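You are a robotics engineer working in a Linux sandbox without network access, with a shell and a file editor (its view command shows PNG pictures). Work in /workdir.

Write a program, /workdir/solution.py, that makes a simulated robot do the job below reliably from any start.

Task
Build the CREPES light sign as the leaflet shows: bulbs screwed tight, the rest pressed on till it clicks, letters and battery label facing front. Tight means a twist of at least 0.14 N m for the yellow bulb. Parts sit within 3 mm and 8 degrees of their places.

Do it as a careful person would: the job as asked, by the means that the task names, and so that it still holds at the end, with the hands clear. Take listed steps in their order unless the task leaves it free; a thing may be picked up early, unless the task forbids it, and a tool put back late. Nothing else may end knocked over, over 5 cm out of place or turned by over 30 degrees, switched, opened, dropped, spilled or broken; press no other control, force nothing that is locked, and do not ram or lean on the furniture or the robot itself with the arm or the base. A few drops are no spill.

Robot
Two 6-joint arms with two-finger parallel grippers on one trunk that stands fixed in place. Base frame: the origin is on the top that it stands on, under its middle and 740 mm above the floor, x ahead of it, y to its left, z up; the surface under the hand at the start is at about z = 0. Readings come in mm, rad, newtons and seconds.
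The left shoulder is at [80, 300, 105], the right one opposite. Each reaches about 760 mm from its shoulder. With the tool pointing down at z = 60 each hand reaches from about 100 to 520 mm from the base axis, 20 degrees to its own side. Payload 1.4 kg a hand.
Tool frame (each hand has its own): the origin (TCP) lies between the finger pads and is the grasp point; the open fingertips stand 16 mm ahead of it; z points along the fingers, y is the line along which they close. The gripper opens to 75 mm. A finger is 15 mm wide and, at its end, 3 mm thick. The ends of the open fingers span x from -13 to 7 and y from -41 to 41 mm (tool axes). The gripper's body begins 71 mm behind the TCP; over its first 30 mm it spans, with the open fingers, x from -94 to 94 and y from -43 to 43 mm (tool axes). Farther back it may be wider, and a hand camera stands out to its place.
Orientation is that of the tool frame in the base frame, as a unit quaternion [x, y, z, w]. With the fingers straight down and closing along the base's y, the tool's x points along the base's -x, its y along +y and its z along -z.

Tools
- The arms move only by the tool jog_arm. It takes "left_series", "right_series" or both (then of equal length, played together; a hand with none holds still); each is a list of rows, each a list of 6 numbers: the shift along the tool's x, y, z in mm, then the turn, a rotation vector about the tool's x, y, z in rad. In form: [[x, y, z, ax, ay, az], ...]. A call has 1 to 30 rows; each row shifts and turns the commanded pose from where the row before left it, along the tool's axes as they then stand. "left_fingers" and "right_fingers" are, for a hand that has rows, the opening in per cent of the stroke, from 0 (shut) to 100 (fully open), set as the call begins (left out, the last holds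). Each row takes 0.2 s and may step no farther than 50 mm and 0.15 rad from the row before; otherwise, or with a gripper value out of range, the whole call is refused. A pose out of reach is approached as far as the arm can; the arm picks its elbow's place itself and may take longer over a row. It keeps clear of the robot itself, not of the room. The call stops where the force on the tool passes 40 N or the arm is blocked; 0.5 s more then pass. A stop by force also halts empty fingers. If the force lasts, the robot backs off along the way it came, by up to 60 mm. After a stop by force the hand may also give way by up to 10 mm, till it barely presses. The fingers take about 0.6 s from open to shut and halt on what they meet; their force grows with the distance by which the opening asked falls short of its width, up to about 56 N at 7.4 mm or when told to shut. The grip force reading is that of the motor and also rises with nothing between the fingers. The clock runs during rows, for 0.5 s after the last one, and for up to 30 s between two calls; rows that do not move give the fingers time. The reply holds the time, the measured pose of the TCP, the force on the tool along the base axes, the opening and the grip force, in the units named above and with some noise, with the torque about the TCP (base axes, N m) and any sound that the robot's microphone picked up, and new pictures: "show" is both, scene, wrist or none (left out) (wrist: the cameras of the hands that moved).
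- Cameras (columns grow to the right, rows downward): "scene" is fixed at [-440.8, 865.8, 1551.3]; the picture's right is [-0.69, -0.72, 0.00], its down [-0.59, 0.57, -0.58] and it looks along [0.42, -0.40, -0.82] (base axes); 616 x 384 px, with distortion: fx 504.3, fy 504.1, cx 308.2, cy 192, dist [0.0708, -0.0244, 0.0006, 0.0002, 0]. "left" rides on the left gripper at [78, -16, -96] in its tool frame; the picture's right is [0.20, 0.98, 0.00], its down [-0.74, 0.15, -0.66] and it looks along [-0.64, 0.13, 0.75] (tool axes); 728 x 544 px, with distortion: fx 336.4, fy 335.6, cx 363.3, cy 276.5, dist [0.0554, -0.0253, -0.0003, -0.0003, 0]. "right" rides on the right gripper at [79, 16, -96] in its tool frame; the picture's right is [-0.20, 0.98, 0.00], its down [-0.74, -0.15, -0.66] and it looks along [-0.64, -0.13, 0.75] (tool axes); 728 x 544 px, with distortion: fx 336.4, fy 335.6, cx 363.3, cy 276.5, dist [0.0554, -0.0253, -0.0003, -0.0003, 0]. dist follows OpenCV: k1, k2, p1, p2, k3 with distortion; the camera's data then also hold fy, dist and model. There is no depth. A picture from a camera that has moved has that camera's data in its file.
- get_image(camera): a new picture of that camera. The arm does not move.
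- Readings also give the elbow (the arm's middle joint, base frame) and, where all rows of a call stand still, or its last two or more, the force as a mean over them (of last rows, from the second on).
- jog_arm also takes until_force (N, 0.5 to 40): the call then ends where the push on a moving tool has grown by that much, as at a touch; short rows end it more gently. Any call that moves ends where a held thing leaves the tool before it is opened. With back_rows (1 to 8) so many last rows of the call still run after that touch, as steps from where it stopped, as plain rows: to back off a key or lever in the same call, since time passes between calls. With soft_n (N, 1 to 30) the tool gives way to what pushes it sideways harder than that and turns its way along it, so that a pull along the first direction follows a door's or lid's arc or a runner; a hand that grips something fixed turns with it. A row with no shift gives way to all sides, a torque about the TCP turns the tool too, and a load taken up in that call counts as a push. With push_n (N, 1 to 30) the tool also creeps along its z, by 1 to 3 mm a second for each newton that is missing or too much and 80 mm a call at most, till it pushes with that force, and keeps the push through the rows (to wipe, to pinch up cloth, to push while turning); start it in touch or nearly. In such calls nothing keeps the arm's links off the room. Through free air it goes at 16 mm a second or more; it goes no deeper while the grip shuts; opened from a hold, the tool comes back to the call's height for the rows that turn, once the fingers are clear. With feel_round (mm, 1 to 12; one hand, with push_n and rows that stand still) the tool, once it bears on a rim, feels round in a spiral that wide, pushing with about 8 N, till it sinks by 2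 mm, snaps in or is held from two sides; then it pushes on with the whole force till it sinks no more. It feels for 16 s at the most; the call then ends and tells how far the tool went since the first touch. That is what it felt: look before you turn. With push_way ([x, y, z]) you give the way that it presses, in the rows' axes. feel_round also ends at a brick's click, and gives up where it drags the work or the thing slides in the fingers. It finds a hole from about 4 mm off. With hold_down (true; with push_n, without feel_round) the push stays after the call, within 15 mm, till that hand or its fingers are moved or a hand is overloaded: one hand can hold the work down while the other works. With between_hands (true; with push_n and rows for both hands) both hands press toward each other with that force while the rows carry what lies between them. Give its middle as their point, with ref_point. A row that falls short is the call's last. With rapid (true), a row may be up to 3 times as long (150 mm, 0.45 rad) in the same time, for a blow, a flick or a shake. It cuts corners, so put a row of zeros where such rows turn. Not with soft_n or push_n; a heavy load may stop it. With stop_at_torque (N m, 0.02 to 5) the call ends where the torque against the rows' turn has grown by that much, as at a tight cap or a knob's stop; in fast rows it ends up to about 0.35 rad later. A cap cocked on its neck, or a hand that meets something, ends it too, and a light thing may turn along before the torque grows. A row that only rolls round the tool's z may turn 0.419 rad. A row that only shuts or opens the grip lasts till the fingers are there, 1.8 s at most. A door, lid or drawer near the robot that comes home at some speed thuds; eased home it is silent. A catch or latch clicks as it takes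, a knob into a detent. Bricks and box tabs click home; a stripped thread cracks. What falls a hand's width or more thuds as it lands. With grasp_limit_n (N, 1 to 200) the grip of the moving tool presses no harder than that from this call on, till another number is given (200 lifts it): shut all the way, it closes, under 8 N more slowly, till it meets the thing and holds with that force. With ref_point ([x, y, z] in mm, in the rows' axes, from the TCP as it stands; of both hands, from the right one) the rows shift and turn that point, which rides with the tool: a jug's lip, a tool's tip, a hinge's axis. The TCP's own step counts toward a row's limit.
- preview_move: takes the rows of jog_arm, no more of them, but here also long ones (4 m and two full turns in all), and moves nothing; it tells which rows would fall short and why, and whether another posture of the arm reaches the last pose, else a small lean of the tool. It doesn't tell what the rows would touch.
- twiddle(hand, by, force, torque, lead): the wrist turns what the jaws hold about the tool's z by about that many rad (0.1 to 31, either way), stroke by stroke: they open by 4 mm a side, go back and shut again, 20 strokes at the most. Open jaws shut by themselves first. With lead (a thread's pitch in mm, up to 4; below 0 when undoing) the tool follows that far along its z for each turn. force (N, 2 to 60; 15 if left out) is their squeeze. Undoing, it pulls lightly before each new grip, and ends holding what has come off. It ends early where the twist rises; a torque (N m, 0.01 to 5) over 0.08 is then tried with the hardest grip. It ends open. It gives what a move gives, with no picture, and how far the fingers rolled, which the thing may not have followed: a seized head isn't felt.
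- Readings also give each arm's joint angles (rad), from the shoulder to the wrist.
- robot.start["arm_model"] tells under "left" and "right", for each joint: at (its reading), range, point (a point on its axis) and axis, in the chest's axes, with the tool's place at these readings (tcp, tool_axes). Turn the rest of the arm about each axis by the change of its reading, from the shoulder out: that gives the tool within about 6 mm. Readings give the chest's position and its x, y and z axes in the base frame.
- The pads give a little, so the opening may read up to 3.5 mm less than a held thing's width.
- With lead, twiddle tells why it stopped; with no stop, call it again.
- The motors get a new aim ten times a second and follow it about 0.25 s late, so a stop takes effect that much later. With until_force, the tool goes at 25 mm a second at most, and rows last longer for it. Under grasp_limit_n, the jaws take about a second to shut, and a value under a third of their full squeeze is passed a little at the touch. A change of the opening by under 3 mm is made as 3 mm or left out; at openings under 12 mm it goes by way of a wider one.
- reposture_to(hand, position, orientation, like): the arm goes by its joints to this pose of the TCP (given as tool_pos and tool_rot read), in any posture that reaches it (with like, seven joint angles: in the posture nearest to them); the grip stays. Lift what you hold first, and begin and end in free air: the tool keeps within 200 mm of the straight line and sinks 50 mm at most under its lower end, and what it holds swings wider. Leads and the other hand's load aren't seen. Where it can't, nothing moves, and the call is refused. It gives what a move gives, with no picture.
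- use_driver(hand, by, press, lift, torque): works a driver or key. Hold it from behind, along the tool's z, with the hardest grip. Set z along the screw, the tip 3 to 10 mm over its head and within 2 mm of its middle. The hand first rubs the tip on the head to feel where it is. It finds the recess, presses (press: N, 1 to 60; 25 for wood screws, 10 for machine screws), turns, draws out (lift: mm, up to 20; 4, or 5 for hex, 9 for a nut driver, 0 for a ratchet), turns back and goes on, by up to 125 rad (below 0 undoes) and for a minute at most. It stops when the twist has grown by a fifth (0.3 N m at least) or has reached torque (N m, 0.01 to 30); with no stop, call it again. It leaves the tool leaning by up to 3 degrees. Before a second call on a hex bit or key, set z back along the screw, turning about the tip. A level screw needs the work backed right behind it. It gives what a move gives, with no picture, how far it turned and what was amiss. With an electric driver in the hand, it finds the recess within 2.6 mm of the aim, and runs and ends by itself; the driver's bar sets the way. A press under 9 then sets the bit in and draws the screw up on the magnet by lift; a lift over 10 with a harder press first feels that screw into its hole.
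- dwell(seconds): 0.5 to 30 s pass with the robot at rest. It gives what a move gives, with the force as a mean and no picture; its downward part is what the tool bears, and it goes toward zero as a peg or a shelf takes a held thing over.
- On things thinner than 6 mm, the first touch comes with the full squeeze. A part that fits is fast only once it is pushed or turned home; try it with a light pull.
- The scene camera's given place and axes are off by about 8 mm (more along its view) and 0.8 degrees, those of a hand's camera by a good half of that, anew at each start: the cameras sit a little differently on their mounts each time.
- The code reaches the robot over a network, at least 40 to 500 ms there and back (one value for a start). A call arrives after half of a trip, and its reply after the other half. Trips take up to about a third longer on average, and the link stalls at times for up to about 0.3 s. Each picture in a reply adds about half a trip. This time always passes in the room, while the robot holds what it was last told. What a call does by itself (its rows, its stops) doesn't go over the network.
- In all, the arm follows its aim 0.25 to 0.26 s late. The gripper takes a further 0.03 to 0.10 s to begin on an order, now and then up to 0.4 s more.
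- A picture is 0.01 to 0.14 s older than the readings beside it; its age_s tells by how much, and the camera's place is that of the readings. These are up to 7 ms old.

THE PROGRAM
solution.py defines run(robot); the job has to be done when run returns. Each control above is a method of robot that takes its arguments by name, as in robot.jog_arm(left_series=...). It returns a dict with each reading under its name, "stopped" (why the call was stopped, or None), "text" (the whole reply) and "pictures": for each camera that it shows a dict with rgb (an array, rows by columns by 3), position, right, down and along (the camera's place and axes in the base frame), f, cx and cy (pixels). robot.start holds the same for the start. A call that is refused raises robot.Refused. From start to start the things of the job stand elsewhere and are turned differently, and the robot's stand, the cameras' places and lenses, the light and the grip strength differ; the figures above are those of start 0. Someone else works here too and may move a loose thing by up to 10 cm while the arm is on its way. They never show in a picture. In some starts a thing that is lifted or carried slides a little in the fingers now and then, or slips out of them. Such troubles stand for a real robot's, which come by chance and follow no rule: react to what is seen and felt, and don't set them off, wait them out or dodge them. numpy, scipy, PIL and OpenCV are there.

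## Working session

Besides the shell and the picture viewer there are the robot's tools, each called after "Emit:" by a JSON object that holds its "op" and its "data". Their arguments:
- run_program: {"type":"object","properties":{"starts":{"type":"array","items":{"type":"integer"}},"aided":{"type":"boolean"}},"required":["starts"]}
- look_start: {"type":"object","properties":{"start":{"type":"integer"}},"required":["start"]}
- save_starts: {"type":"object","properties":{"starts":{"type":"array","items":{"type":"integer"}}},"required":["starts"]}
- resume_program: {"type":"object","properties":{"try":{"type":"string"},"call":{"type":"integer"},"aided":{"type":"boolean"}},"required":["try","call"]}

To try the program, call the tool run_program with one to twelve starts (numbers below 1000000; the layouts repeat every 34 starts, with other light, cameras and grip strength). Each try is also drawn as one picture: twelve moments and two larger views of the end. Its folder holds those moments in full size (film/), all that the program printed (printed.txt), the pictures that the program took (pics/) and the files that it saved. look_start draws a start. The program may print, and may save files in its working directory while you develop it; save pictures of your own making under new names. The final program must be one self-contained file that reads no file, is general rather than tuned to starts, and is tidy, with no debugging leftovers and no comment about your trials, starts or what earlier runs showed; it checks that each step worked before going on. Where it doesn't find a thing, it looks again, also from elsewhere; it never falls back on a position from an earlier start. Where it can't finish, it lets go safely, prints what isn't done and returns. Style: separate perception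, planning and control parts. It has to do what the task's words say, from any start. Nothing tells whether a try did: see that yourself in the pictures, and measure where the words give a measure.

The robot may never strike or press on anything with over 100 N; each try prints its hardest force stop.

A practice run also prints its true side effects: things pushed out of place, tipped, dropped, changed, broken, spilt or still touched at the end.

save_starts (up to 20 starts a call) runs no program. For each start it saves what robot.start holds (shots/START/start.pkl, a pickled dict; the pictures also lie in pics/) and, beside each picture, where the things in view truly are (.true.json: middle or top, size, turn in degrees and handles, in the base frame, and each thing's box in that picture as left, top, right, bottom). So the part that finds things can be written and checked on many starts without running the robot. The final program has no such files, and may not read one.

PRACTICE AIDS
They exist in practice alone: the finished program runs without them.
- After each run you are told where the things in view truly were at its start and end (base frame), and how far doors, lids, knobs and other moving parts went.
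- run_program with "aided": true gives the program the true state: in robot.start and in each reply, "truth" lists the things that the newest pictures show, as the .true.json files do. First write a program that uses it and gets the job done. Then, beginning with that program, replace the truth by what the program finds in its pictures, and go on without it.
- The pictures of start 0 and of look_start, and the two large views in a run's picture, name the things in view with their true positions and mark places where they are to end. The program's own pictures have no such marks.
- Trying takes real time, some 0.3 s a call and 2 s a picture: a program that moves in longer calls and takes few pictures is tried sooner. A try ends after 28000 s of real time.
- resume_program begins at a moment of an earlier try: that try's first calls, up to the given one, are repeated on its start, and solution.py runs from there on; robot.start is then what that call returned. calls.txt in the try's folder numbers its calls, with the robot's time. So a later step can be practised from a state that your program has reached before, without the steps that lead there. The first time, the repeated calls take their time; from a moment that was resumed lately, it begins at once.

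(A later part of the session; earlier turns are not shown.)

```bash
cd /workdir; cat src/75*.py src/78*.py
```

```text
# ----------------------------------------------------------------------------------------------
# Perception with the hands' cameras
# ----------------------------------------------------------------------------------------------

BODY_ROW = 435
COLOUR_HEIGHTS = {RED: 20.0, YELLOW: 50.0, PALE: 24.0}


@dataclass(eq=False)
class Thing:
    """A part of the kit: where it was last seen, how credibly, and the grips and views already tried on it."""
    kind: Kind
    pose: np.ndarray
    credit: float = 1.0
    seat: Seat = None
    seated: bool = False
    oriented: bool = False
    dropped: bool = False
    shunned: list = field(default_factory=list)
    views: list = field(default_factory=list)

    @property
    def middle(self):
        return carry(self.pose, self.kind.model.middle)

    @property
    def upright(self):
        return abs(self.pose[2, 2]) > 0.9


def nearest_rest(kind, frame):
    """The rest that is most like a pose, and that pose made to lie so, at its own height."""
    ups = np.array([rest[2, :3] for rest in kind.rests])
    up = frame[2, :3]
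    if kind.round:
        ups = ups @ turn(2, np.arctan2(up[1], up[0]) - np.arctan2(ups[-1, 1], ups[-1, 0])).T
    index = np.argmax(ups @ up)
    rotation = swing(frame[:3, :3] @ ups[index], UP) @ frame[:3, :3]
    return kind.rests[index], pose(rotation, carry(frame, kind.model.middle) - rotation @ kind.model.middle)


class Eyes:
    """Takes pictures with the true camera poses, and finds and measures things in them."""

    def __init__(self, rig, kinds):
        self.rig, self.calibration, self.kinds = rig, rig.calibration, kinds
        self.base, self.globe = base_model(), globe_model()
        self.base_skin = self.base.skin(4)
        self.fingers = {side: fingers_model([side], 0.0) for side in (-1, 1)}

    def find_mount(self, arm):
        """Finds the camera's true place on the gripper from the outline of the open fingers."""
        picture = Picture(self.rig.shot(arm.hand))
        picture.hidden[BODY_ROW:] = 1
        guess, model = inverse(picture.given) @ arm.reading, fingers_model((-1, 1), arm.gap)
        spread = spread_of(4.0, 0.3, inverse(guess)[:3, 3])
        starts = [shift(x, y, 0) @ guess for x, y in ((0, 0), (5, 0), (-5, 0), (0, 5), (0, -5))]
        fit = max((fit_model(model, picture, guess, spread, [16, 10, 6, 3, 1.5], start=start) for start in starts),
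                  key=lambda fit: fit.support)
        if arm.mount is None or fit.support > arm.mount_support:
            arm.mount, arm.mount_support = inverse(fit.seen_from), fit.support

    def picture(self, arm):
        """A picture in which the robot's own parts are marked."""
        picture = Picture(self.rig.shot(arm.hand))
        picture.arm, picture.joints, picture.gap = arm, arm.joints, arm.gap
        self.placed(picture)
        picture.hidden[BODY_ROW:] = 1
        for link in self.rig.links(arm):
            picture.cover(carry(inverse(picture.camera), link), 2)
        picture.body = picture.hidden.copy()
        for side in (-1, 1):
            rings = finger_rings(FINGER + [FINGER_ROOT], side) + [0, side * arm.gap / 2, 0]
            for k in range(len(rings) - 1):
                picture.cover(carry(inverse(arm.mount), rings[k:k + 2].reshape(-1, 3)), 4)
        return picture

    def placed(self, picture):
        picture.tool = self.calibration.true_tool(picture.arm.hand, picture.joints)
        picture.camera = picture.tool @ picture.arm.mount
        return picture

    def measure(self, picture, model, guess, spread, reaches, others=()):
        """Fits a model that stands in the room; others are (model, pose) that may hide it."""
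        into = inverse(picture.camera)
        lever = adjoint(inverse(guess) @ picture.tool)
        spread = spread + lever @ self.calibration.doubt(picture.arm.hand, picture.joints) @ lever.T
        return fit_model(model, picture, into @ guess, spread, reaches, [(other, into @ at) for other, at in others])

    def measure_resting(self, picture, kind, guess, slack, reaches, others=()):
        """Fits a part that may have slid and turned on what it rests on; returns the fit and its pose."""
        spin = 0.1 if kind.round and guess[2, 2] > 0.9 else slack
        spread = spread_of([slack, slack, 1], [0.7, 0.7, spin], kind.model.middle, guess[:3, :3].T)
        fit = self.measure(picture, kind.model, guess, spread, reaches, others)
        return fit, nearest_rest(kind, picture.camera @ fit.seen_from)[1]

    def measure_held(self, picture, model, guess, spread, reaches, start=None):
        """Fits a model between the fingers; guess and start are in the tool frame."""
        into = inverse(picture.arm.mount)
        fingers = [(self.fingers[side], into @ shift(0, side * picture.gap / 2, 0)) for side in (-1, 1)]
        hidden, picture.hidden = picture.hidden, picture.body
        fit = fit_model(model, picture, into @ guess, spread, reaches, fingers, None if start is None else into @ start)
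        picture.hidden = hidden
        return fit

    def find_nearby(self, picture, kind, guess, others=()):
        """Fits a resting part that may be a finger's width from the guess; returns the fit and its pose."""
        near = [(model, at) for model, at in others if norm((at - guess)[:3, 3]) < 150 + norm(model.high)]
        tries = [self.measure_resting(picture, kind, guess, 6.0, [20, 14, 9, 6, 3, 2], near)]
        if tries[0][0].support < 0.7:
            tries += [self.measure_resting(picture, kind, shift(x, y, 0) @ guess, 5.0, [14, 9, 6, 3, 2], near)
                      for x, y in ((10, 0), (-10, 0), (0, 10), (0, -10))]
        return max(tries, key=lambda found: found[0].support * min(found[0].count, 40))

    def find_on_seat(self, picture, kind, seat, place):
        """How high over a seat, which has that pose, a part stands on it; None if none does."""
        model, heights = (self.globe, (0.0, -THREAD_LENGTH)) if kind.name == "bulb" else (kind.model, (2.0, seat.lead))
        fit = max((self.measure(picture, model, place @ shift(0, 0, height), spread_of([0.5, 0.5, 5], 0.5),
                                [14, 9, 6, 3, 2, 1.5]) for height in heights), key=lambda fit: fit.support * fit.count)
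        offset = carry(inverse(place) @ picture.camera @ fit.seen_from, model.middle) - model.middle
        standing = norm(offset[:2]) < 6.0 and min(heights) - 6.0 < offset[2] < max(heights) + 6.0
        return offset[2] if standing and fit.support > 0.45 and fit.count > 20 else None

    def find_held(self, picture, kind, gripped):
        """A held part's pose in the tool frame, and whether it has slid since it was gripped."""
        axes, point = gripped[:3, :3].T, inverse(gripped)[:3, 3]
        tight = spread_of([1.5, 0.7, 1.5], 0.5 if kind.name == "bulb" else [1.0, 1.5, 1.0], point, axes)
        firm = self.measure_held(picture, kind.model, gripped, tight, [9, 6, 3, 2, 1.5])
        wide = spread_of([6.0, 0.7, 6.0], [1.5, 2.0 if kind.name == "bulb" else 12.0, 1.5], point, axes)
        steps = [(0, 0, 0), (0, 0, 0.2), (0, 0, -0.2), (6, 0, 0), (-6, 0, 0), (0, 6, 0)] if firm.support < 0.7 else []
        fits = [self.measure_held(picture, kind.model, gripped, wide, [16, 10, 6, 3, 2, 1.5],
                                  pose(turn(1, pitch), (x, 0, z)) @ gripped) for x, z, pitch in steps]
        loose = max(fits, key=lambda fit: fit.support * fit.count, default=firm)
        slid = loose.support > firm.support + 0.2 and loose.count > firm.count
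        return picture.arm.mount @ (loose if slid else firm).seen_from, slid

    def confirms(self, picture, thing):
        """Whether a picture shows a known part where it is thought to be."""
        return self.measure_resting(picture, thing.kind, thing.pose, 2.0, [4, 2])[0].support > 0.55

    def empty_above(self, picture, things):
        """For each pixel, the height down to which it is known to look through empty space."""
        into, floor = inverse(picture.camera), np.full(picture.hidden.shape, 255, np.uint8)
        blue = cv2.dilate(cv2.morphologyEx(np.uint8(picture.looks[BLUE] > 128), cv2.MORPH_CLOSE, disc(22)), disc(6))
        shapes = [(carry(self.calibration.base, self.base_skin[::7]), HIGH_STEP, blue)]
        shapes += [(points, points[:, 2].max() - 3, 1) for points in (carry(thing.pose, thing.kind.shell) for thing in things)]
        rim = np.c_[arc(0, 0, 36, 36, 0, 330, 12), np.full(12, 0.7 * BLOCK_TOP - BLOCK_FLOOR)]
        block = [thing.pose[:3, 3] + rim for thing in things if thing.kind.name == "bulb" and thing.upright]
        if block and np.ptp(block, (0, 1)).max() < 200:
            shapes.append((np.vstack(block), BLOCK_TOP, 1))
        for points, top, fitting in sorted(shapes, key=lambda shape: -shape[1]):
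            outline = np.zeros_like(floor)
            picture.cover(carry(into, points), 5, outline)
            floor[(outline & fitting) > 0] = min(top, 255)
        floor[cv2.morphologyEx(np.uint8(picture.looks[TABLE] > 128), cv2.MORPH_OPEN, disc(2)) > 0] = 0
        return cv2.morphologyEx(floor, cv2.MORPH_OPEN, disc(3))

    def learn(self, picture, fit, expected=None):
        self.calibration.learn(picture.arm.hand, picture.joints, picture.arm.mount, fit, expected)
        self.placed(picture)

    def search_base(self, picture):
        """Looks for the sign's base, near its known place if it has one; returns the fit or None."""
        if self.calibration.sightings:
            known = self.calibration.base
            centre, half, turns = known[:3, 3] + 45.0 * UP, 350.0, [heading(known) + np.radians(np.arange(-12, 13, 3))]
        else:
            blue = patches((picture.looks[BLUE] > 128) & (picture.hidden == 0))
            flats = [flat for flat in (laid_flat(picture, patch, 45.0) for patch in blue) if foot_distance(flat[0]) < 700]
            centre, area = max(flats, key=lambda flat: flat[1], default=(None, 0.0))
            if area < 35000:
                return None
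            half, turns = 400.0, np.radians(np.arange(0, 360, 4)).reshape(2, -1)
        overhead = Overhead(picture, BLUE, picture.hidden, centre, half, 5.0)
        matches = [overhead.best(self.base, self.base_skin, np.eye(4), yaws) for yaws in turns]
        fits = [fit_model(self.base, picture, inverse(picture.camera) @ match.pose, spread_of(15, 3), [20, 14, 9, 6, 3, 2])
                for match in matches if match.shown > 0.4 and match.agreement > 0.4]
        fits = [fit for fit in fits if fit.support > 0.55 and fit.count > 150 and self._ends_agree(picture, fit)]
        return max(fits, key=lambda fit: fit.support, default=None)

    def _ends_agree(self, picture, fit):
        """Whether the blue ends where the fitted base does; its sockets alone would also fit one place along."""
        eye, votes = inverse(fit.seen_from)[:3, 3], []
        for end, (xs, zs, blue) in product((-1, 1), (((185, 200), [HIGH_STEP], True), ((235, 255), [0, HIGH_STEP], False))):
            points = np.array(list(product(np.multiply(end, xs), (22, 35, 55, 68), zs)), float)
            pixels = picture.project(carry(fit.seen_from, points))
            on_base = self.base.first_hit(np.tile(eye, (len(points), 1)), unit(points - eye)) != NOTHING
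            shown = picture.shows(pixels) & (on_base == blue)
            votes.append(None if shown.sum() < 3 else (picture.look_of(BLUE, pixels)[shown].mean() > 0.5) == blue)
        expected = self.calibration.sightings and apart(self.calibration.base, picture.camera @ fit.seen_from)[0] < 25
        return False not in votes and (all(votes[:2]) or all(votes[2:]) or bool(expected))

    def search_parts(self, picture, known, rests):
        """Parts, other than the known ones, in a picture from afar; rests lists (kind, rest, how likely)."""
        taken, found = np.zeros_like(picture.hidden), []

        def take(thing):
            picture.cover(carry(inverse(picture.camera) @ thing.pose, thing.kind.shell), 3, taken)

        for thing in known:
            take(thing)
        for colour in {kind.colour for kind, _, _ in rests}:
            for pixels in patches((picture.looks[colour] > 128) & (picture.hidden == 0) & (taken == 0)):
                while len(pixels) > 40:
                    centre, area = laid_flat(picture, pixels, COLOUR_HEIGHTS[colour])
                    steep = unit(picture.camera[:3, 3] - centre)[2] > 0.45
                    if not (steep and area < (7000 if colour == PALE else 14000) and foot_distance(centre) < 860):
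                        break
                    overhead = Overhead(picture, colour, taken, centre, 95 + area / 200, 2.5)
                    thing = self._identify(picture, overhead, [rest for rest in rests if rest[0].colour == colour
                                                               and area > rest[0].least_area])
                    if thing is None:
                        break
                    found.append(thing)
                    take(thing)
                    pixels = pixels[taken[pixels[:, 1], pixels[:, 0]] == 0]
        return found

    def _identify(self, picture, overhead, rests):
        """The part that explains a patch best, or None."""
        options = [(overhead.best(kind.model, kind.skin, rest, kind.yaws(rest)), kind, odds) for kind, rest, odds in rests]
        options.sort(key=lambda option: -option[0].gain * option[2])
        best, best_score = None, 0.0
        for match, kind, odds in options[:3]:
            if match.shown < 0.6 or match.agreement < 0.35 or match.gain < 0.85 * options[0][0].gain * options[0][2]:
                continue
            fit, frame = self.measure_resting(picture, kind, match.pose, 4.0, [6, 4, 3, 2])
            score = match.gain * odds * np.sqrt(fit.support)
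            if fit.support > 0.45 and score > best_score and self._stands_alone(picture, kind, frame):
                sight = overhead.eye - frame[:3, 3]
                clarity = match.shown ** 6 * unit(sight)[2] ** 2 * 300.0 / max(np.linalg.norm(sight), 300.0)
                best, best_score = Thing(kind, frame, fit.support * odds * clarity), score
        return best

    @staticmethod
    def _stands_alone(picture, kind, frame):
        """Whether a pale part has the table round it, unlike a pale patch on something else."""
        if kind.colour != PALE:
            return True
        points, near, far = carry(inverse(picture.camera) @ frame, kind.shell), *np.zeros((2,) + picture.hidden.shape, np.uint8)
        picture.cover(points, 5, near)
        picture.cover(points, 14, far)
        ring = (far > near) & (picture.hidden == 0)
        return ring.any() and np.mean((picture.looks[STEEL] > 128)[ring] & (picture.looks[PALE] < 128)[ring]
                                      & (picture.looks[BLACK] < 128)[ring]) > 0.7

    def likeliest_letter(self, picture, kind, frame):
        """Which letter a close picture shows at a pose, given what it was taken for."""
        middle = carry(frame, kind.model.middle)
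        overhead = Overhead(picture, RED, picture.hidden, middle, 110.0, 2.5)
        rest = shift(*-middle[:2], 0) @ frame
        gains = {other.name: overhead.best(other.model, other.skin, rest, [0.0]).gain + 120.0 * (other is kind)
                 for other in self.kinds.values() if other.colour == RED}
        return self.kinds[max(gains, key=gains.get)]

    def read_label(self, picture, frame):
        """The battery's pose with its label in front and the label's band on top; None if no band shows."""
        band = np.mgrid[-13:14:3, -14:-13, 42:70:2].reshape(3, -1).T
        best, most = None, 0.12
        for rotation in (np.eye(3), turn(0, np.pi), turn(1, np.pi), turn(2, np.pi)):
            middle = self.kinds["battery"].model.middle
            option = frame @ shift(*middle) @ pose(rotation) @ shift(*-middle)
            pixels = picture.pixels_of(carry(option, band))
            facing = unit(picture.camera[:3, 3] - carry(option, band.mean(0))) @ -option[:3, 1]
            share = np.mean(picture.look_of(GREEN, pixels) * picture.shows(pixels))
            if facing > 0.2 and share > most:
                best, most = option, share
        return best
# ----------------------------------------------------------------------------------------------
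# Perception: what is known of the table
# ----------------------------------------------------------------------------------------------

LEVELS, TALLEST, WALL = (0, 45, 70, 100, 135, 175, 220), 275, 900
ZONE_MARGIN = 120.0


class Room:
    """The parts, the sign's base, and a bound on the height of all else; places not seen count as taken."""

    def __init__(self, calibration, base):
        self.calibration, self.base, self.base_skin = calibration, base, base.skin(2)
        self.things, self.lost, self.seats = [], [], seats()
        self.landmarks = [np.array([x, side * y]) for side in (-1, 1) for x, y in ((-60, 360), (260, 420), (420, 300))]
        self.fixtures, self.accounted = np.zeros((2,) + MAP_SHAPE, np.int16)
        for x, y, radius, top in ((0, 0, 52, 260), (ARM_FOOT[0], ARM_FOOT[1], 56, 150), (ARM_FOOT[0], -ARM_FOOT[1], 56, 150)):
            stamp_column(self.fixtures, x, y, radius, top)
        for y in np.linspace(-1.1, 1.1, 21) * ARM_FOOT[1]:
            stamp_column(self.accounted, 0, y, 150, TALLEST)
        plate = np.mgrid[-38:39:2, -102:103:2, -100:-99].reshape(3, -1).T
        stamp_points(self.fixtures, np.vstack([plate + ARM_FOOT * [1, side, 1] for side in (-1, 1)]))
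        self.forget_space()

    def forget_space(self):
        self.ceiling = np.full(np.divide(MAP_SHAPE, 2).astype(int), TALLEST, np.int16)

    def carve(self, picture, floor):
        """Lowers the bound wherever a picture looks through empty space, for each pixel down to its floor."""
        for level in LEVELS:
            cells = np.argwhere(self.ceiling > level)
            points = np.c_[MAP_CORNER + 2 * MAP_CELL * (cells + 0.5), np.full(len(cells), level)]
            pixels = picture.pixels_of(points)
            through = picture.shows(pixels) & (unit(picture.camera[:3, 3] - points)[:, 2] > 0.38)
            through[through] = floor[tuple(pixels[through, ::-1].round().astype(int).T)] <= level
            self.ceiling[tuple(cells[through].T)] = level

    def unexplained(self):
        """The bound on heights, but for what the base, the parts and the robot account for."""
        accounted, ceiling = self.accounted.copy(), self.ceiling.repeat(2, 0).repeat(2, 1)
        if self.calibration.sightings:
            outline = np.int32(map_cells(carry(self.calibration.base, self.base.corners * [1.1, 1.3, 0]))[::-1]).T.copy()
            cv2.fillConvexPoly(accounted, cv2.convexHull(outline), 100)
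        return ceiling * (ceiling > np.maximum(accounted, self.accounted))

    def lacks(self, kind):
        return KIT_COUNTS[kind.name] - sum(thing.kind is kind for thing in self.things)

    def loose(self, kind):
        return [thing for thing in self.things if thing.kind is kind and not thing.seated]

    def empty_seats(self, kind):
        return [seat for seat in self.seats if seat.kind == kind.name and all(thing.seat is not seat for thing in self.things)]

    def follow_base(self):
        """Moves the parts that stand on the base along with it."""
        for thing in self.things:
            if thing.seat:
                thing.pose = self.calibration.base @ thing.seat.frame @ shift(0, 0, (thing.pose - thing.seat.frame)[2, 3])

    def enter(self, thing):
        self.things.append(thing)
        self.landmarks.append(thing.middle[:2])
        stamp_column(self.accounted, *thing.middle[:2], 25 + 0.5 * np.ptp(carry(thing.pose, thing.kind.shell)[:, :2], 0).max(), 100)
        self.lost = [other for other in self.lost if self.lacks(other.kind)]
        if thing.kind.name == "bulb" and thing.upright and not thing.seat:
            stamp_column(self.fixtures, *thing.middle[:2], 54, BLOCK_TOP + 1)

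    def lose(self, thing):
        """Strikes a part off; bulbs that stand in one block go astray together."""
        in_block = [other for other in self.loose(thing.kind) if thing.kind.name == "bulb" and other.seat is None
                    and abs(other.pose[2, 3] - BLOCK_FLOOR) < 8]
        for other in in_block if thing in in_block else [thing]:
            self.things.remove(other)
            self.lost.append(other)

    def rename(self, thing, kind):
        """Settles which letter a part is; the least credible one of that kind takes over its former name."""
        namesakes = [other for other in self.loose(kind) if other.credit < np.inf]
        if kind is not thing.kind and not self.lacks(kind):
            if not namesakes:
                return
            min(namesakes, key=lambda other: other.credit).kind = thing.kind
        thing.kind, thing.credit = kind, np.inf

    def zone(self, margin):
        """The part of the room round the robot and the kit; walls may stand beyond it."""
        places = list(self.landmarks)
        if self.calibration.sightings:
            places += list(carry(self.calibration.base, self.base.corners)[:, :2])
        hull = cv2.convexHull(np.int32(map_cells(np.array(places))[::-1]).T.copy())
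        zone = cv2.fillConvexPoly(np.zeros(MAP_SHAPE, np.uint8), hull, 1)
        return cv2.polylines(zone, [hull], True, 1, int(2 * margin / MAP_CELL)) > 0

    def heights(self, without=(), coming=()):
        """The map of heights without some parts, and with others that are yet to come."""
        others = self.unexplained()
        others = cv2.dilate(cv2.morphologyEx(others * (others > LEVELS[1]), cv2.MORPH_OPEN, disc(3)), disc(7))
        heights = np.where(self.zone(ZONE_MARGIN), np.maximum(others, self.fixtures), np.int16(WALL))
        if self.calibration.sightings:
            stamp_points(heights, carry(self.calibration.base, self.base_skin))
        for thing in [*self.things, *coming]:
            if thing not in without:
                stamp_points(heights, carry(thing.pose, thing.kind.skin))
        for thing in self.lost:
            stamp_column(heights, *thing.middle[:2], 140, 90 if thing.upright else 40)
        return heights

    def free_spots(self, thing, count=26):
        """Places on the bare table, with their distance from anything else, the roomiest first."""
        bare = cv2.morphologyEx(np.uint8(self.unexplained() == 0), cv2.MORPH_CLOSE, disc(4))
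        free = (self.heights([thing]) == 0) & (bare > 0)
        places = np.mgrid[160:640:20, -580:581:20].reshape(2, -1).T.astype(float)
        width = ndimage.distance_transform_edt(free)[map_cells(places)] * MAP_CELL
        radius = foot_distance(places)
        merit = np.where((width > 48) & (radius > 190) & (radius < 570), np.minimum(width, 130), -1.0)
        merit *= self.zone(30.0)[map_cells(places)]
        spots = []
        while len(spots) < count and merit.max() > 0:
            best = merit.argmax()
            spots.append((places[best], width[best]))
            merit[np.linalg.norm(places - places[best], axis=1) < 70] = -1.0
        return spots
```

```bash
cd /workdir; tail -n 3 /tmp/ds1; tail -n 3 /tmp/ds2; ls -la runs/013_*/ds.pkl; cat dev/w.py; cat dev/ds.py; cat dev/rp.py
```

```text
import sys,time,traceback,pickle,re,os,builtins
np.set_printoptions(precision=1,suppress=True,linewidth=200)
_D=np.array([1,1,1,57.3,57.3,57.3]);_N=[];_S={'i':0,'t':0}
def note(*a): _N.append('%d %.0fs '%(_S['i'],_S['t'])+' '.join('%.2f'%x if isinstance(x,float) else str(x) for x in a))
_P=[];CAP=2200
class Cap(BaseException): pass
def print(*a,**k): note('PRINT',*a);_P.append(str(a[0]))
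class Rec:
    def __init__(s,robot): s.r=robot;s.start=robot.start;s.Refused=robot.Refused;s.log=[('start',{},s.slim(robot.start))]
    def slim(s,o): return {**o,'pictures':{h:{k:v for k,v in p.items() if k!='rgb'} for h,p in (o.get('pictures') or {}).items()}}
    def __getattr__(s,name):
        def f(**kw):
            if _S['t']>CAP or len(_P)>14: raise Cap
            o=getattr(s.r,name)(**kw);s.log.append((name,kw,s.slim(o)));_S.update(i=len(s.log)-1,t=o.get('time',0))
            extra=[l for l in o['text'].split('\n') if not re.match(r'(time|left_|right_|chest|\w+ joints allow|stops so far|truth)',l)]
            if extra: note('  REPLY',' | '.join(extra)[:260])
            return o
        return f
def hook(cls,name,after,before=None):
    old=getattr(cls,name)
    def new(self,*a,**k):
        b=before(self,*a,**k) if before else None
        r=old(self,*a,**k)
        try: after(self,r,b,*a,**k)
        except Exception as x: note('hook',name,repr(x))
        return r
    setattr(cls,name,new)
def tru(rig,name,p):
    w={'bulb':'yellow'}.get(name,name if len(name)>1 else 'letter '+name.lower());T=[t for t in rig.reply.get('truth',[]) if w in t['name']]
    if not T: return ''
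    t=min(T,key=lambda t:norm(np.array(t['centre'])-p));return 'TRUE %s yaw %s tilt %s'%(t['centre'],t['yaw'],t['tilt'])
hook(Scout,'look',lambda s,r,b,w,*a:note('look',w.distance,*[(p.arm.hand,p.camera[:3,3].round().tolist()) for p in r]))
hook(Eyes,'search_base',lambda s,f,b,p:f and note('  base',p.arm.hand,f.support,f.count))
hook(Scout,'_study',lambda s,r,b,*a,**k:note('things',*['%s(%d,%d)%.1f%s'%(t.kind.name[:3],*t.middle[:2],t.credit,'' if nearest_rest(t.kind,t.pose)[0] is t.kind.rests[0] else '*') for t in s.room.things if t not in b]),lambda s,*a,**k:list(s.room.things))
hook(Strategist,'to_seat',lambda s,r,b,th,seat:note('PLAN',seat.name,r[0].middle.round(),*['%s/%d>%s%s'%(c.hand[0],57.3*np.arccos(-c.grip.tool[2,2].clip(-1,1)),c.target[:3,3].round(),'u' if c.target[2,2]>.9 else 'l') for c in r[1]],'cpu %.1f'%(time.process_time()-b)),lambda *a:time.process_time())
hook(Strategist,'aside',lambda s,c,b,t,p:note('ASIDE',t.kind.name,t.middle.round(),c and '%s>%s'%(c.hand[0],c.target[:3,3].round())))
hook(Strategist,'drag',lambda s,d,b,t,*a:note('DRAG',t.kind.name,t.middle.round(),*a,d and '%s %s %d'%(d.hand,d.pull.round(),57.3*np.arccos(-d.tool[2,2])),'cpu %.1f'%(time.process_time()-b)),lambda *a:time.process_time())
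hook(Eyes,'find_nearby',lambda s,r,b,p,k,g,*a:note('  sight',k.name,r[0].support,r[0].count,to_step(inverse(g)@p.camera@r[0].seen_from)*_D))
hook(Eyes,'find_held',lambda s,r,b,p,k,g:note('  held','SLID' if r[1] else '',to_step(r[0]@inverse(g))*_D,'gap',p.gap,*['%.2f/%d'%(f.support,f.count) for f in _S.pop('fits',[])]))
hook(Eyes,'measure_held',lambda s,r,b,*a:_S.setdefault('fits',[]).append(r))
hook(Eyes,'read_label',lambda s,r,b,p,f:note('  label',None if r is None else (r[2,2].round(),(r[:3,1]@f[:3,1]).round())))
hook(Mover,'take',lambda s,r,b,t,tr:note('  took',s.hold.arm.gap,to_step(s.hold.in_tool@tr.grip.tool)*_D,'F',s.hold.arm.value('wrist_force')))
hook(Mover,'put_down',lambda s,r,b,t:note('  put'))
hook(Mover,'drag',lambda s,r,b,t,d:note('  dragged to',t.middle.round()))
def _loc(s,r,b,p,seat):
    h=s.mover.hold
    e=to_step(inverse(r@pose(turn(2,heading(inverse(r)@h.pose)*h.thing.kind.round)))@h.pose)*_D if h else ''
    note('  seat',e,'%.2f/%d'%(_S['m'].support,_S['m'].count),'moved',(inverse(b)@r)[:3,3],tru(s.rig,h.thing.kind.name,r[:3,3]) if h else '')
hook(Eyes,'measure',lambda s,r,*a,**k:_S.update(m=r));hook(Fitter,'locate',_loc,lambda s,p,seat:s.rig.calibration.base@seat.frame)
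hook(Fitter,'align',lambda s,r,*a:_S.update(goal=r,mover=s.mover))
hook(Calibration,'release_base',lambda *a:note('BASE RELEASED'))
def _err(): h=_S['mover'].hold;return to_step(inverse(_S['goal'])@h.pose)*_D,h.arm.value('wrist_force')
hook(Descent,'sink',lambda s,r,b,t:note('  sink',*_err()))
hook(Descent,'bear',lambda s,r,b,t,p,f:note('  bear',f,*_err()))
hook(Screwer,'inspect',lambda s,r,b,a,t:note('  bulb left',r[1],'%.2f/%d'%(_S['m'].support,_S['m'].count),tru(s.rig,'bulb',t.middle)))
hook(Screwer,'turn',lambda s,r,b,a,st,p,sq,tw,**k:note('  turn',sq,len(st),'%.0f deg'%(57.3*r[0]),r[1],_S.get('tq')))
def _jog(s,r,b,ends,gap=None,look=False,**o):
    if 'stop_at_torque' in o: _S['tq']='tq %s F %s gf %s'%(s.value('torque'),s.value('wrist_force'),s.value('finger_force'))
    elif norm(s.value('wrist_force'))>14 and not sys._getframe(2).f_code.co_name=='bear': note('  FORCE',s.value('wrist_force'),sys._getframe(2).f_code.co_name)
hook(Arm,'jog',_jog);hook(Arm,'resume',lambda *a:note('  RESUME'))
hook(Job,'fill',lambda s,r,b,seat:note('DONE' if seat not in s.open_seats() else 'FAILED',seat.name))
_run=run
def run(robot):
    robot=Rec(robot);t0=time.time();note(os.getcwd())
    try:
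        if 'variant' in globals(): variant(robot)
        _run(robot)
    except Cap: note('CAP');_P.append('CAP')
    except Exception: note(traceback.format_exc());builtins.print(traceback.format_exc()[-500:])
    finally:
        note('real',time.time()-t0,'cpu',time.process_time());builtins.print(_N[-1],len(_P),'prints, last:',_P[-1:])
        if type(robot.r).__name__!="Replay": pickle.dump(robot.log,open('log.pkl','wb'));open('notes.txt','w').write('\n'.join(_N)+'\n')
"""ds.py run: dataset of locate/sight calls -> /workdir/runs/RUN/ds.pkl"""
from rp import *
run=sys.argv[1];out=[]
def patch(m):
    def common(s,p):
        C=s.rig.calibration;h=s.mover.hold if hasattr(s,'mover') else s.hold;R=s.rig.robot.r;pic=R.L[R.i][2]['pictures'][p.arm.hand]
        return dict(i=m._S['i'],pic=pic,hand=p.arm.hand,joints=p.joints,gap=p.gap,mount=p.arm.mount,tool=p.tool,values=C.values.copy(),spread=C.spread.copy(),truth=s.rig.reply.get('truth'),
          other=s.rig.arms[OTHER[p.arm.hand]].joints,things=[(t.kind.name,t.pose.copy(),t.seat is not None) for t in s.room.things],
          hold=h and (h.thing.kind.name,h.in_tool.copy(),h.gripped.copy()))
    m.hook(m.Fitter,'locate',lambda s,r,b,p,seat:out.append({**b,'what':'locate','seat':s.room.seats.index(seat),'result':r,'support':m._S['m'].support}),lambda s,p,seat:common(s,p))
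m,job=replay(run,9999,patch=patch)
pickle.dump(out,open(f'/workdir/runs/{run}/ds.pkl','wb'))
"""replay(run, stop): runs the program offline on a logged try; own=True uses the try's own solution.py. Returns (namespace, job)."""
from u import *
class Halt(BaseException): pass
class Replay:
    class Refused(Exception): pass
    def __init__(s,run,stop): s.L=loadlog(run);s.i=0;s.stop=stop;s.start=s.full(s.L[0][2]);s.warned=False
    def full(s,o): return {**o,'pictures':{h:withrgb(p) for h,p in o['pictures'].items()}}
    def jog_arm(s,**kw):
        s.i+=1
        if s.i>=min(len(s.L),s.stop+1): raise Halt
        old=s.L[s.i][1]
        if not s.warned and (set(old)!=set(kw) or any(np.shape(old[k])!=np.shape(kw[k]) for k in kw)): print('diverged at',s.i);s.warned=True
        return s.full(s.L[s.i][2])
def replay(run,stop,own=True,patch=None):
    code=open(f'/workdir/runs/{run}/solution.py').read() if own else open('/workdir/dev/sol.py').read()+open('/workdir/dev/w.py').read()
    import types;m=types.ModuleType('m');sys.modules['m']=m;ns=m.__dict__;exec(compile(code,'replayed','exec'),ns);jobs=[]
    ns['hook'](ns['Job'],'__init__',lambda s,*a:jobs.append(s))
    if patch: patch(m)
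    try: ns['run'](Replay(run,stop))
    except Halt: pass
    return m,jobs[0]ls: cannot access 'runs/013_*/ds.pkl': No such file or directory
```

```bash
cd /workdir; ps aux | grep -E "python" | head; cat /tmp/ds1 /tmp/ds2; cat src/40*.py src/45*.py
```

```text
agent     7035  0.0  0.0   4320  2628 ?        S    23:37   0:00 grep -E python
# ----------------------------------------------------------------------------------------------
# Perception: pictures and fitting models to them
# ----------------------------------------------------------------------------------------------


def ramp(values, low, high):
    return np.clip((values - low) / (high - low), 0.0, 1.0)


def disc(radius):
    return np.uint8(np.hypot(*np.mgrid[-radius:radius + 1, -radius:radius + 1]) <= radius + 0.4)


def commonest(values):
    counts, borders = np.histogram(values, 60)
    peak = np.argmax(ndimage.uniform_filter1d(counts, 5))
    return (borders[peak] + borders[peak + 1]) / 2


class Picture:
    """One camera picture with its lens and, for each material, how much each pixel looks like it."""

    def __init__(self, shot):
        axes = np.array([shot["right"], shot["down"], shot["along"]], float).T
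        self.given = pose(Rotation.from_matrix(axes).as_matrix(), shot["position"])
        self.camera = self.given
        self.focal = np.array([shot["f"], shot.get("fy", shot["f"])], float)
        self.centre = np.array([shot["cx"], shot["cy"]], float) - 0.5
        self.lens = np.array(shot.get("dist", np.zeros(5)), float)
        self.rgb = cv2.GaussianBlur(np.asarray(shot["rgb"], np.float32), (0, 0), 0.7)
        self.size = np.array(self.rgb.shape[1::-1])
        self.hidden = np.zeros(self.rgb.shape[:2], np.uint8)
        self.looks = self._classify()

    def _classify(self):
        red, green, blue = cv2.split(cv2.GaussianBlur(self.rgb, (0, 0), 0.6) + 4.0)
        bright = np.maximum(np.maximum(red, green), blue)
        looks = np.zeros((TABLE + 1,) + red.shape, np.float32)
        looks[NOTHING] = 1.0
        looks[BLUE] = ramp((blue - red) / (blue + red + 30.0), 0.04, 0.16)
        looks[RED] = np.maximum(ramp(red / green, 1.45, 2.1), ramp(red - green, 24.0, 42.0))
        looks[RED] *= ramp((green - blue) / np.maximum(red - green, 1.0), 0.55, 0.38)
        redness = np.maximum(np.log(red / green) - 0.11, 0.01)
        looks[RED] *= ramp(redness / cv2.dilate(redness, disc(3)), 0.28, 0.48)
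        looks[YELLOW] = ramp(green / blue, 1.6, 2.3) * ramp(red / green, 1.55, 1.42)
        looks[BRASS] = ramp(blue / red, 1.3, 0.9)
        looks[STEEL] = (1 - looks[[BLUE, RED, YELLOW]].max(0)) * ramp(bright, 14.0, 28.0)
        cool, warm = (cv2.GaussianBlur(np.log(channel / green), (0, 0), 1.0) for channel in (blue, red))
        beige = (cool > -0.42) & (cool < -0.19) & (warm > 0.0) & (warm < 0.22) & (green > 60.0)
        usual = [commonest(tint[beige]) for tint in (cool, warm)] if beige.sum() > 500 else [-0.27, 0.11]
        cool, warm, light = cool - usual[0], warm - usual[1], green / (np.median(green[beige]) if beige.any() else 140.0)
        plain = np.float32((np.abs(cool) < 0.09) & (np.abs(warm) < 0.07) & (light > 0.5))
        sheen = np.maximum(cv2.blur(cool * plain, (71, 71)) / (cv2.blur(plain, (71, 71)) + 0.02), 0.0)
        looks[PALE] = ramp(np.abs(warm + 0.01), 0.10, 0.07) * ramp(light, 0.35, 0.5)
        looks[PALE] *= ramp(cool - sheen, 0.025, 0.06) * ramp(cool, 0.36, 0.28)
        looks[BLACK] = ramp(bright, 105.0, 65.0) * ramp(blue - red, 45.0, 25.0) * (1 - looks[RED])
        looks[BLACK] *= 0.52 + 0.48 * ramp(cool, 0.04, 0.12) * ramp(cool, 0.65, 0.45)
        looks[GREEN] = ramp(warm, -0.22, -0.34) * ramp(green / blue, 1.0, 1.1) * ramp(green - red, 3.0, 9.0)
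        looks[TABLE] = ramp(np.abs(warm), 0.07, 0.05) * ramp(cool, 0.05, 0.035) * ramp(cool, -0.16, -0.12)
        looks[TABLE] *= ramp(light, 0.48, 0.58)
        return np.uint8(255 * looks)

    def look_of(self, materials, pixels):
        """How much (0 to 1) each pixel looks like the material given for it."""
        cells = np.clip(np.round(pixels), 0, self.size - 1).astype(int)
        return self.looks[materials, cells[..., 1], cells[..., 0]] / 255.0

    def project(self, points):
        """Pixels of points given in the camera's axes."""
        flat = points[..., :2] / np.maximum(points[..., 2:], 1e-3)
        square = np.minimum(np.sum(flat ** 2, -1, keepdims=True), 2.5)
        k1, k2, p1, p2, k3 = self.lens
        x, y = flat[..., :1], flat[..., 1:]
        skew = np.concatenate([2 * p1 * x * y + p2 * (square + 2 * x * x),
                               2 * p2 * x * y + p1 * (square + 2 * y * y)], -1)
        skew = np.clip(skew, -0.01, 0.01)
        return (flat * (1 + square * (k1 + square * (k2 + square * k3))) + skew) * self.focal + self.centre

    def rays(self, pixels):
        """Directions, in the camera's axes, of pixels."""
        matrix = np.array([[self.focal[0], 0, self.centre[0]], [0, self.focal[1], self.centre[1]], [0, 0, 1]])
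        flat = cv2.undistortPoints(np.asarray(pixels, float).reshape(-1, 1, 2), matrix, self.lens)[:, 0]
        return np.c_[flat, np.ones(len(flat))]

    def pixels_of(self, points):
        """Pixels of points given in the room."""
        return self.project(carry(inverse(self.camera), points))

    def colours(self, pixels):
        pixels = np.asarray(pixels, np.float32)
        return cv2.remap(self.rgb, pixels[..., 0], pixels[..., 1], cv2.INTER_LINEAR, borderMode=cv2.BORDER_REPLICATE)

    def shows(self, pixels, border=3):
        """Which pixels lie in the picture and are not covered by the hand."""
        within = np.all((pixels > border) & (pixels < self.size - 1 - border), -1)
        cells = np.clip(pixels, 0, self.size - 1).astype(int)
        return within & (self.hidden[cells[..., 1], cells[..., 0]] == 0)

    def cover(self, points, grow, mask=None):
        """Marks the hull of points (camera axes) as hiding what lies behind it."""
        points = points[points[:, 2] > 8.0]
        if len(points) > 2:
            hull = cv2.convexHull(np.int32(np.clip(self.project(points), -4000, 4000)))
            mask = self.hidden if mask is None else mask
            cv2.fillConvexPoly(mask, hull, 1)
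            cv2.polylines(mask, [hull], True, 1, 2 * grow + 1)


class Contour:
    """The edges of a model that a camera sees, with the material on each side of them."""

    def __init__(self, model, seen_from, picture, blockers=()):
        eye = inverse(seen_from)[:3, 3]
        view = unit(model.points - eye)
        a, b = np.sum(model.first * view, 1), np.sum(model.second * view, 1)
        rim = a * b < 0
        crease = (np.maximum(a, b) < -0.12) & model.sharp
        keep = np.flatnonzero(rim | crease)
        view, rim, first, second = view[keep], rim[keep, None], model.first[keep], model.second[keep]
        outward = unit(np.where(rim, np.abs(b[keep, None]) * first + np.abs(a[keep, None]) * second, first + second))
        points = model.points[keep] + model.radius[keep] * outward
        across = np.where(rim, outward, unit(np.cross(view, np.cross(first, second))))
        near_first = (a < b)[keep, None]
        near, far = np.where(near_first, first, second), np.where(near_first, second, first)
        lifted = points + np.where(rim, 1.4 * near - model.sharp[keep, None] * far, near + far)
        seen = carry(seen_from, points)
        visible = (seen[:, 2] > 20.0) & picture.shows(picture.project(seen), -25)
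        visible[visible] = model.first_hit(lifted[visible], -view[visible]) == NOTHING
        for blocker, frame in blockers:
            into = inverse(frame) @ seen_from
            visible[visible] = blocker.first_hit(carry(into, lifted[visible]),
                                                 -view[visible] @ into[:3, :3].T) == NOTHING
        self.index = keep[visible]
        self.points, self.across, self.rim = points[visible], across[visible], rim[visible, 0]
        self.inner = model.material[self.index]
        behind = model.first_hit(self.points + 1.6 * self.across, view[visible])
        self.outer = np.where(self.rim, behind, self.inner)

    def in_picture(self, seen_from, picture):
        """Camera points, pixels and unit normals in the picture."""
        seen = carry(seen_from, self.points)
        across = self.across @ seen_from[:3, :3].T
        pixels = picture.project(seen)
        along = unit(picture.project(seen + 0.2 * np.cross(across, unit(seen))) - pixels)
        normals = along[:, ::-1] * [1, -1]
        sign = np.sign(np.sum(normals * (picture.project(seen + 0.2 * across) - pixels), 1))
        return seen, pixels, normals * sign[:, None]

    def match(self, picture, pixels, normals, reach):
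        """How far along its normal each edge is found (pixels), and how well it shows (0 to 1)."""
        steps = np.arange(-np.ceil(2 * reach) - 3, np.ceil(2 * reach) + 4)
        line = pixels[:, None] + steps[None, :, None] * normals[:, None]
        beside = normals[:, None, ::-1] * [1.2, -1.2]
        colour = sum(picture.colours(line + k * beside) for k in (-1, 0, 1)) / 3
        rows = np.arange(len(pixels))
        slope = np.linalg.norm(colour[:, 4:-2] - colour[:, 2:-4], axis=2)
        level = (colour[:, 5:-1] + colour[:, 1:-5]).sum(2) / 6 + 25.0
        inner, outer = (np.where(side == PALE, STEEL, side) for side in (self.inner, self.outer))
        own, other = picture.look_of(inner[:, None], line), picture.look_of(outer[:, None], line)
        own = np.maximum(own, (inner == BLACK)[:, None] * 0.7 * picture.look_of(PALE, line))
        within = np.maximum(own[:, 1:-5], (inner == YELLOW)[:, None] * own[:, np.maximum(np.arange(-2, len(steps) - 8), 0)])
        plain = (inner == outer) | (inner == STEEL)
        beyond = np.where((self.outer == NOTHING)[:, None], 1 - 0.85 * own, other)
        fitting = within * np.where(plain[:, None], np.maximum(other, 0.5), beyond)[:, 5:-1]
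        contrast = np.maximum(slope - 2.0, 0.0) / level
        strength = contrast / (contrast + 0.08) * fitting * picture.shows(line[:, 3:-3])
        peak = np.zeros(slope.shape, bool)
        peak[:, 1:-1] = (slope[:, 1:-1] >= slope[:, :-2]) & (slope[:, 1:-1] > slope[:, 2:])
        steps = steps[3:-3]
        best = np.argmax(strength * peak * np.exp(-0.5 * (steps / (1.2 * reach)) ** 2), 1).clip(1, len(steps) - 2)
        before, at, after = (slope[rows, best + k] for k in (-1, 0, 1))
        fine = np.clip(0.5 * (after - before) / np.maximum(2 * at - before - after, 1e-6), -0.5, 0.5)
        return steps[best] + fine, (strength * peak)[rows, best] * picture.shows(pixels)


def edge_jacobian(points, seen, normals, rotation, picture):
    """Pixels that each edge moves along its normal for a small step of the model in its own axes."""
    scaled = normals * picture.focal / seen[:, 2:]
    pull = np.c_[scaled, -np.sum(scaled * seen[:, :2], 1) / seen[:, 2]] @ rotation
    return np.c_[pull, np.cross(points, pull)]


@dataclass
class Fit:
    """A model's pose in the camera's axes, what the picture tells of it, and its edges: share met, met, in view."""
    seen_from: np.ndarray
    information: np.ndarray
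    support: float
    count: int
    shown: int


def fit_model(model, picture, guess, spread, reaches, blockers=(), start=None):
    """Moves a model till its edges lie on those of the picture; spread is the guess's covariance."""
    current, firmness = guess if start is None else start, np.linalg.inv(spread)
    for reach in reaches:
        contour = Contour(model, current, picture, blockers)
        if len(contour.points) < 8:
            return Fit(current, np.zeros((6, 6)), 0.0, 0, 0)
        trust = np.where(contour.inner != contour.outer, 1.0, 0.4 if reach < 5 else 0.1)
        trust = np.where(contour.inner == PALE, 1.0, trust * np.where(contour.rim, 1.0, 0.5))
        for _ in range(2):
            _, pixels, normals = contour.in_picture(current, picture)
            offsets, strength = contour.match(picture, pixels, normals, reach)
            found = pixels + offsets[:, None] * normals
            scale = max(0.35 * reach, 0.5)
            for _ in range(3):
                seen = carry(current, contour.points)
                miss = np.sum((found - picture.project(seen)) * normals, 1)
                weight = trust * strength / (1 + (miss / scale) ** 2) / (2.0 * scale) ** 2
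                jacobian = edge_jacobian(contour.points, seen, normals, current[:3, :3], picture)
                information = jacobian.T @ (weight[:, None] * jacobian)
                pull = jacobian.T @ (weight * miss) - firmness @ to_step(inverse(guess) @ current)
                current = current @ from_step(np.linalg.solve(information + firmness, pull))
    usable = picture.shows(pixels) * trust
    met = usable * ramp(strength, 0.1, 0.35) * (np.abs(miss) < 1.5)
    return Fit(current, information, met.sum() / max(usable.sum(), 1.0), int((met > 0.1).sum()), int((usable > 0).sum()))


def spread_of(shifts, turns, about=(0.0, 0.0, 0.0), axes=np.eye(3)):
    """Covariance of a pose step, from deviations (mm, degrees) along given axes about a point."""
    deviations = np.concatenate([np.broadcast_to(shifts, 3), np.radians(np.broadcast_to(turns, 3))])
    spread = adjoint(pose(axes, about)) * deviations
    return spread @ spread.T


def adjoint(frame):
    """Takes a small step in a frame's own axes to the same step in its parent's."""
    rotation = frame[:3, :3]
    return np.block([[rotation, np.cross(frame[:3, 3], rotation.T).T], [np.zeros((3, 3)), rotation]])
# ----------------------------------------------------------------------------------------------
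# Perception: where the tools and cameras truly are
# ----------------------------------------------------------------------------------------------


def gravity_load(hand, joints):
    """A rough figure for the torque (N m) that the arm's own weight puts on each joint."""
    tool, points, axes = arm_chain(hand, joints)
    masses = [((points[..., 1, :] + points[..., 2, :]) / 2, 1.3, 2), ((points[..., 2, :] + points[..., 3, :]) / 2, 1.0, 3),
              (points[..., 3, :], 0.4, 4), (points[..., 4, :], 0.4, 5), (carry(tool, [-44.0, 0.0, -90.0]), 0.8, 6)]
    return sum(np.sum(np.cross(place[..., None, :] - points, -9.81e-3 * mass * UP) * axes, -1) * (np.arange(6) < borne_by)
               for place, mass, borne_by in masses)


@dataclass
class Sighting:
    """A thing's measured pose from one hand; expected is None for the sign's base."""
    hand: str
    joints: np.ndarray
    from_tool: np.ndarray
    whiten: np.ndarray
    expected: np.ndarray


class Calibration:
    """Each joint's offset, gain and sag, and the place of the sign's base, fitted to all sightings."""

    USUAL_POSTURE = np.array([0.0, 0.5, 1.4, 1.1, np.pi / 2, 0.0])
    DEVIATIONS = np.concatenate([np.tile(np.repeat([0.05, 0.008, 0.003], 6), 2), [500.0, 500.0, 2.0]])

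    def __init__(self):
        self.values = np.zeros(len(self.DEVIATIONS))
        self.spread = np.diag(self.DEVIATIONS ** 2)
        self.sightings = []

    @property
    def base(self):
        return on_table(*self.values[-3:])

    def error(self, hand, joints, values=None):
        """What has to be added to joint readings."""
        values = self.values if values is None else values
        offset, gain, sag = np.split(values[..., 18 * HANDS.index(hand):][..., :18], 3, -1)
        return offset + gain * (joints - self.USUAL_POSTURE) + sag * gravity_load(hand, joints)

    def true_joints(self, hand, joints):
        return joints + self.error(hand, joints)

    def true_tool(self, hand, joints):
        return arm_pose(hand, self.true_joints(hand, joints))

    def read_joints(self, hand, tool):
        """The readings at which the tool truly has these poses."""
        true = arm_joints(hand, tool)
        return true - self.error(hand, true - self.error(hand, true))

    def doubt(self, hand, joints):
        """Covariance of the true tool pose, as a step in its own axes."""
        trials = self.values + np.diag(self.DEVIATIONS) * 1e-3
        moved = arm_pose(hand, joints + self.error(hand, joints, trials))
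        jacobian = to_step(inverse(self.true_tool(hand, joints)) @ moved).T / (self.DEVIATIONS * 1e-3)
        return jacobian @ self.spread @ jacobian.T + spread_of(1.5, 0.25)

    def learn(self, hand, joints, mount, fit, expected=None):
        """Takes in a fit of the base, or of a loose thing whose height and tilt are as expected."""
        from_tool = mount @ fit.seen_from
        lever = adjoint(inverse(from_tool))
        spread = np.linalg.inv(fit.information + np.linalg.inv(spread_of(300, 60))) + lever @ spread_of(1.0, 0.2) @ lever.T
        if expected is not None:
            spread += spread_of([300, 300, 0.5], [0.3, 0.3, 60], axes=expected[:3, :3].T)
        elif not any(sighting.expected is None for sighting in self.sightings):
            first = self.true_tool(hand, joints) @ from_tool
            self.values[-3:] = *first[:2, 3], heading(first)
        self.sightings.append(Sighting(hand, joints, from_tool, np.linalg.inv(np.linalg.cholesky(spread)), expected))
        for _ in range(6):
            if self._improve() < 0.01:
                break

    def release_base(self):
        """The base has been moved: the sightings so far keep its old place, and the next one gives the new."""
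        for sighting in self.sightings:
            sighting.expected = self.base if sighting.expected is None else sighting.expected

    def _misses(self, trials):
        """The whitened misses (trial, sighting, 6) for a stack of trial values."""
        base, misses = on_table(*trials[:, -3:].T)[:, None], []
        for hand in HANDS:
            own = [sighting for sighting in self.sightings if sighting.hand == hand]
            if own:
                joints, from_tool, whiten = (np.array([getattr(sighting, name) for sighting in own])
                                             for name in ("joints", "from_tool", "whiten"))
                expected = np.stack([base[:, 0] if s.expected is None else np.broadcast_to(s.expected, base[:, 0].shape)
                                     for s in own], 1)
                seen = arm_pose(hand, joints + self.error(hand, joints, trials[:, None])) @ from_tool
                misses.append(np.einsum("sij,tsj->tsi", whiten, to_step(inverse(expected) @ seen)))
        return np.concatenate(misses, 1)

    def _improve(self):
        """One robust Gauss-Newton step; returns its size."""
        count = len(self.values)
        misses = self._misses(self.values + np.vstack([np.zeros(count), np.diag(self.DEVIATIONS) * 1e-4]))
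        slopes = ((misses[1:] - misses[0]) / 1e-4).reshape(count, -1)
        sizes = np.sum(misses[0] ** 2, 1)
        weights = np.repeat(1 / (1 + sizes / max(16.0, 3 * np.median(sizes))), 6)
        pull = self.values / self.DEVIATIONS * (np.arange(count) < count - 3)
        spread = np.linalg.inv((slopes * weights) @ slopes.T + np.eye(count))
        step = -spread @ (slopes @ (weights * misses[0].ravel()) + pull)
        self.values += step * self.DEVIATIONS
        self.spread = spread * np.outer(self.DEVIATIONS, self.DEVIATIONS)
        return np.abs(step).max()
```

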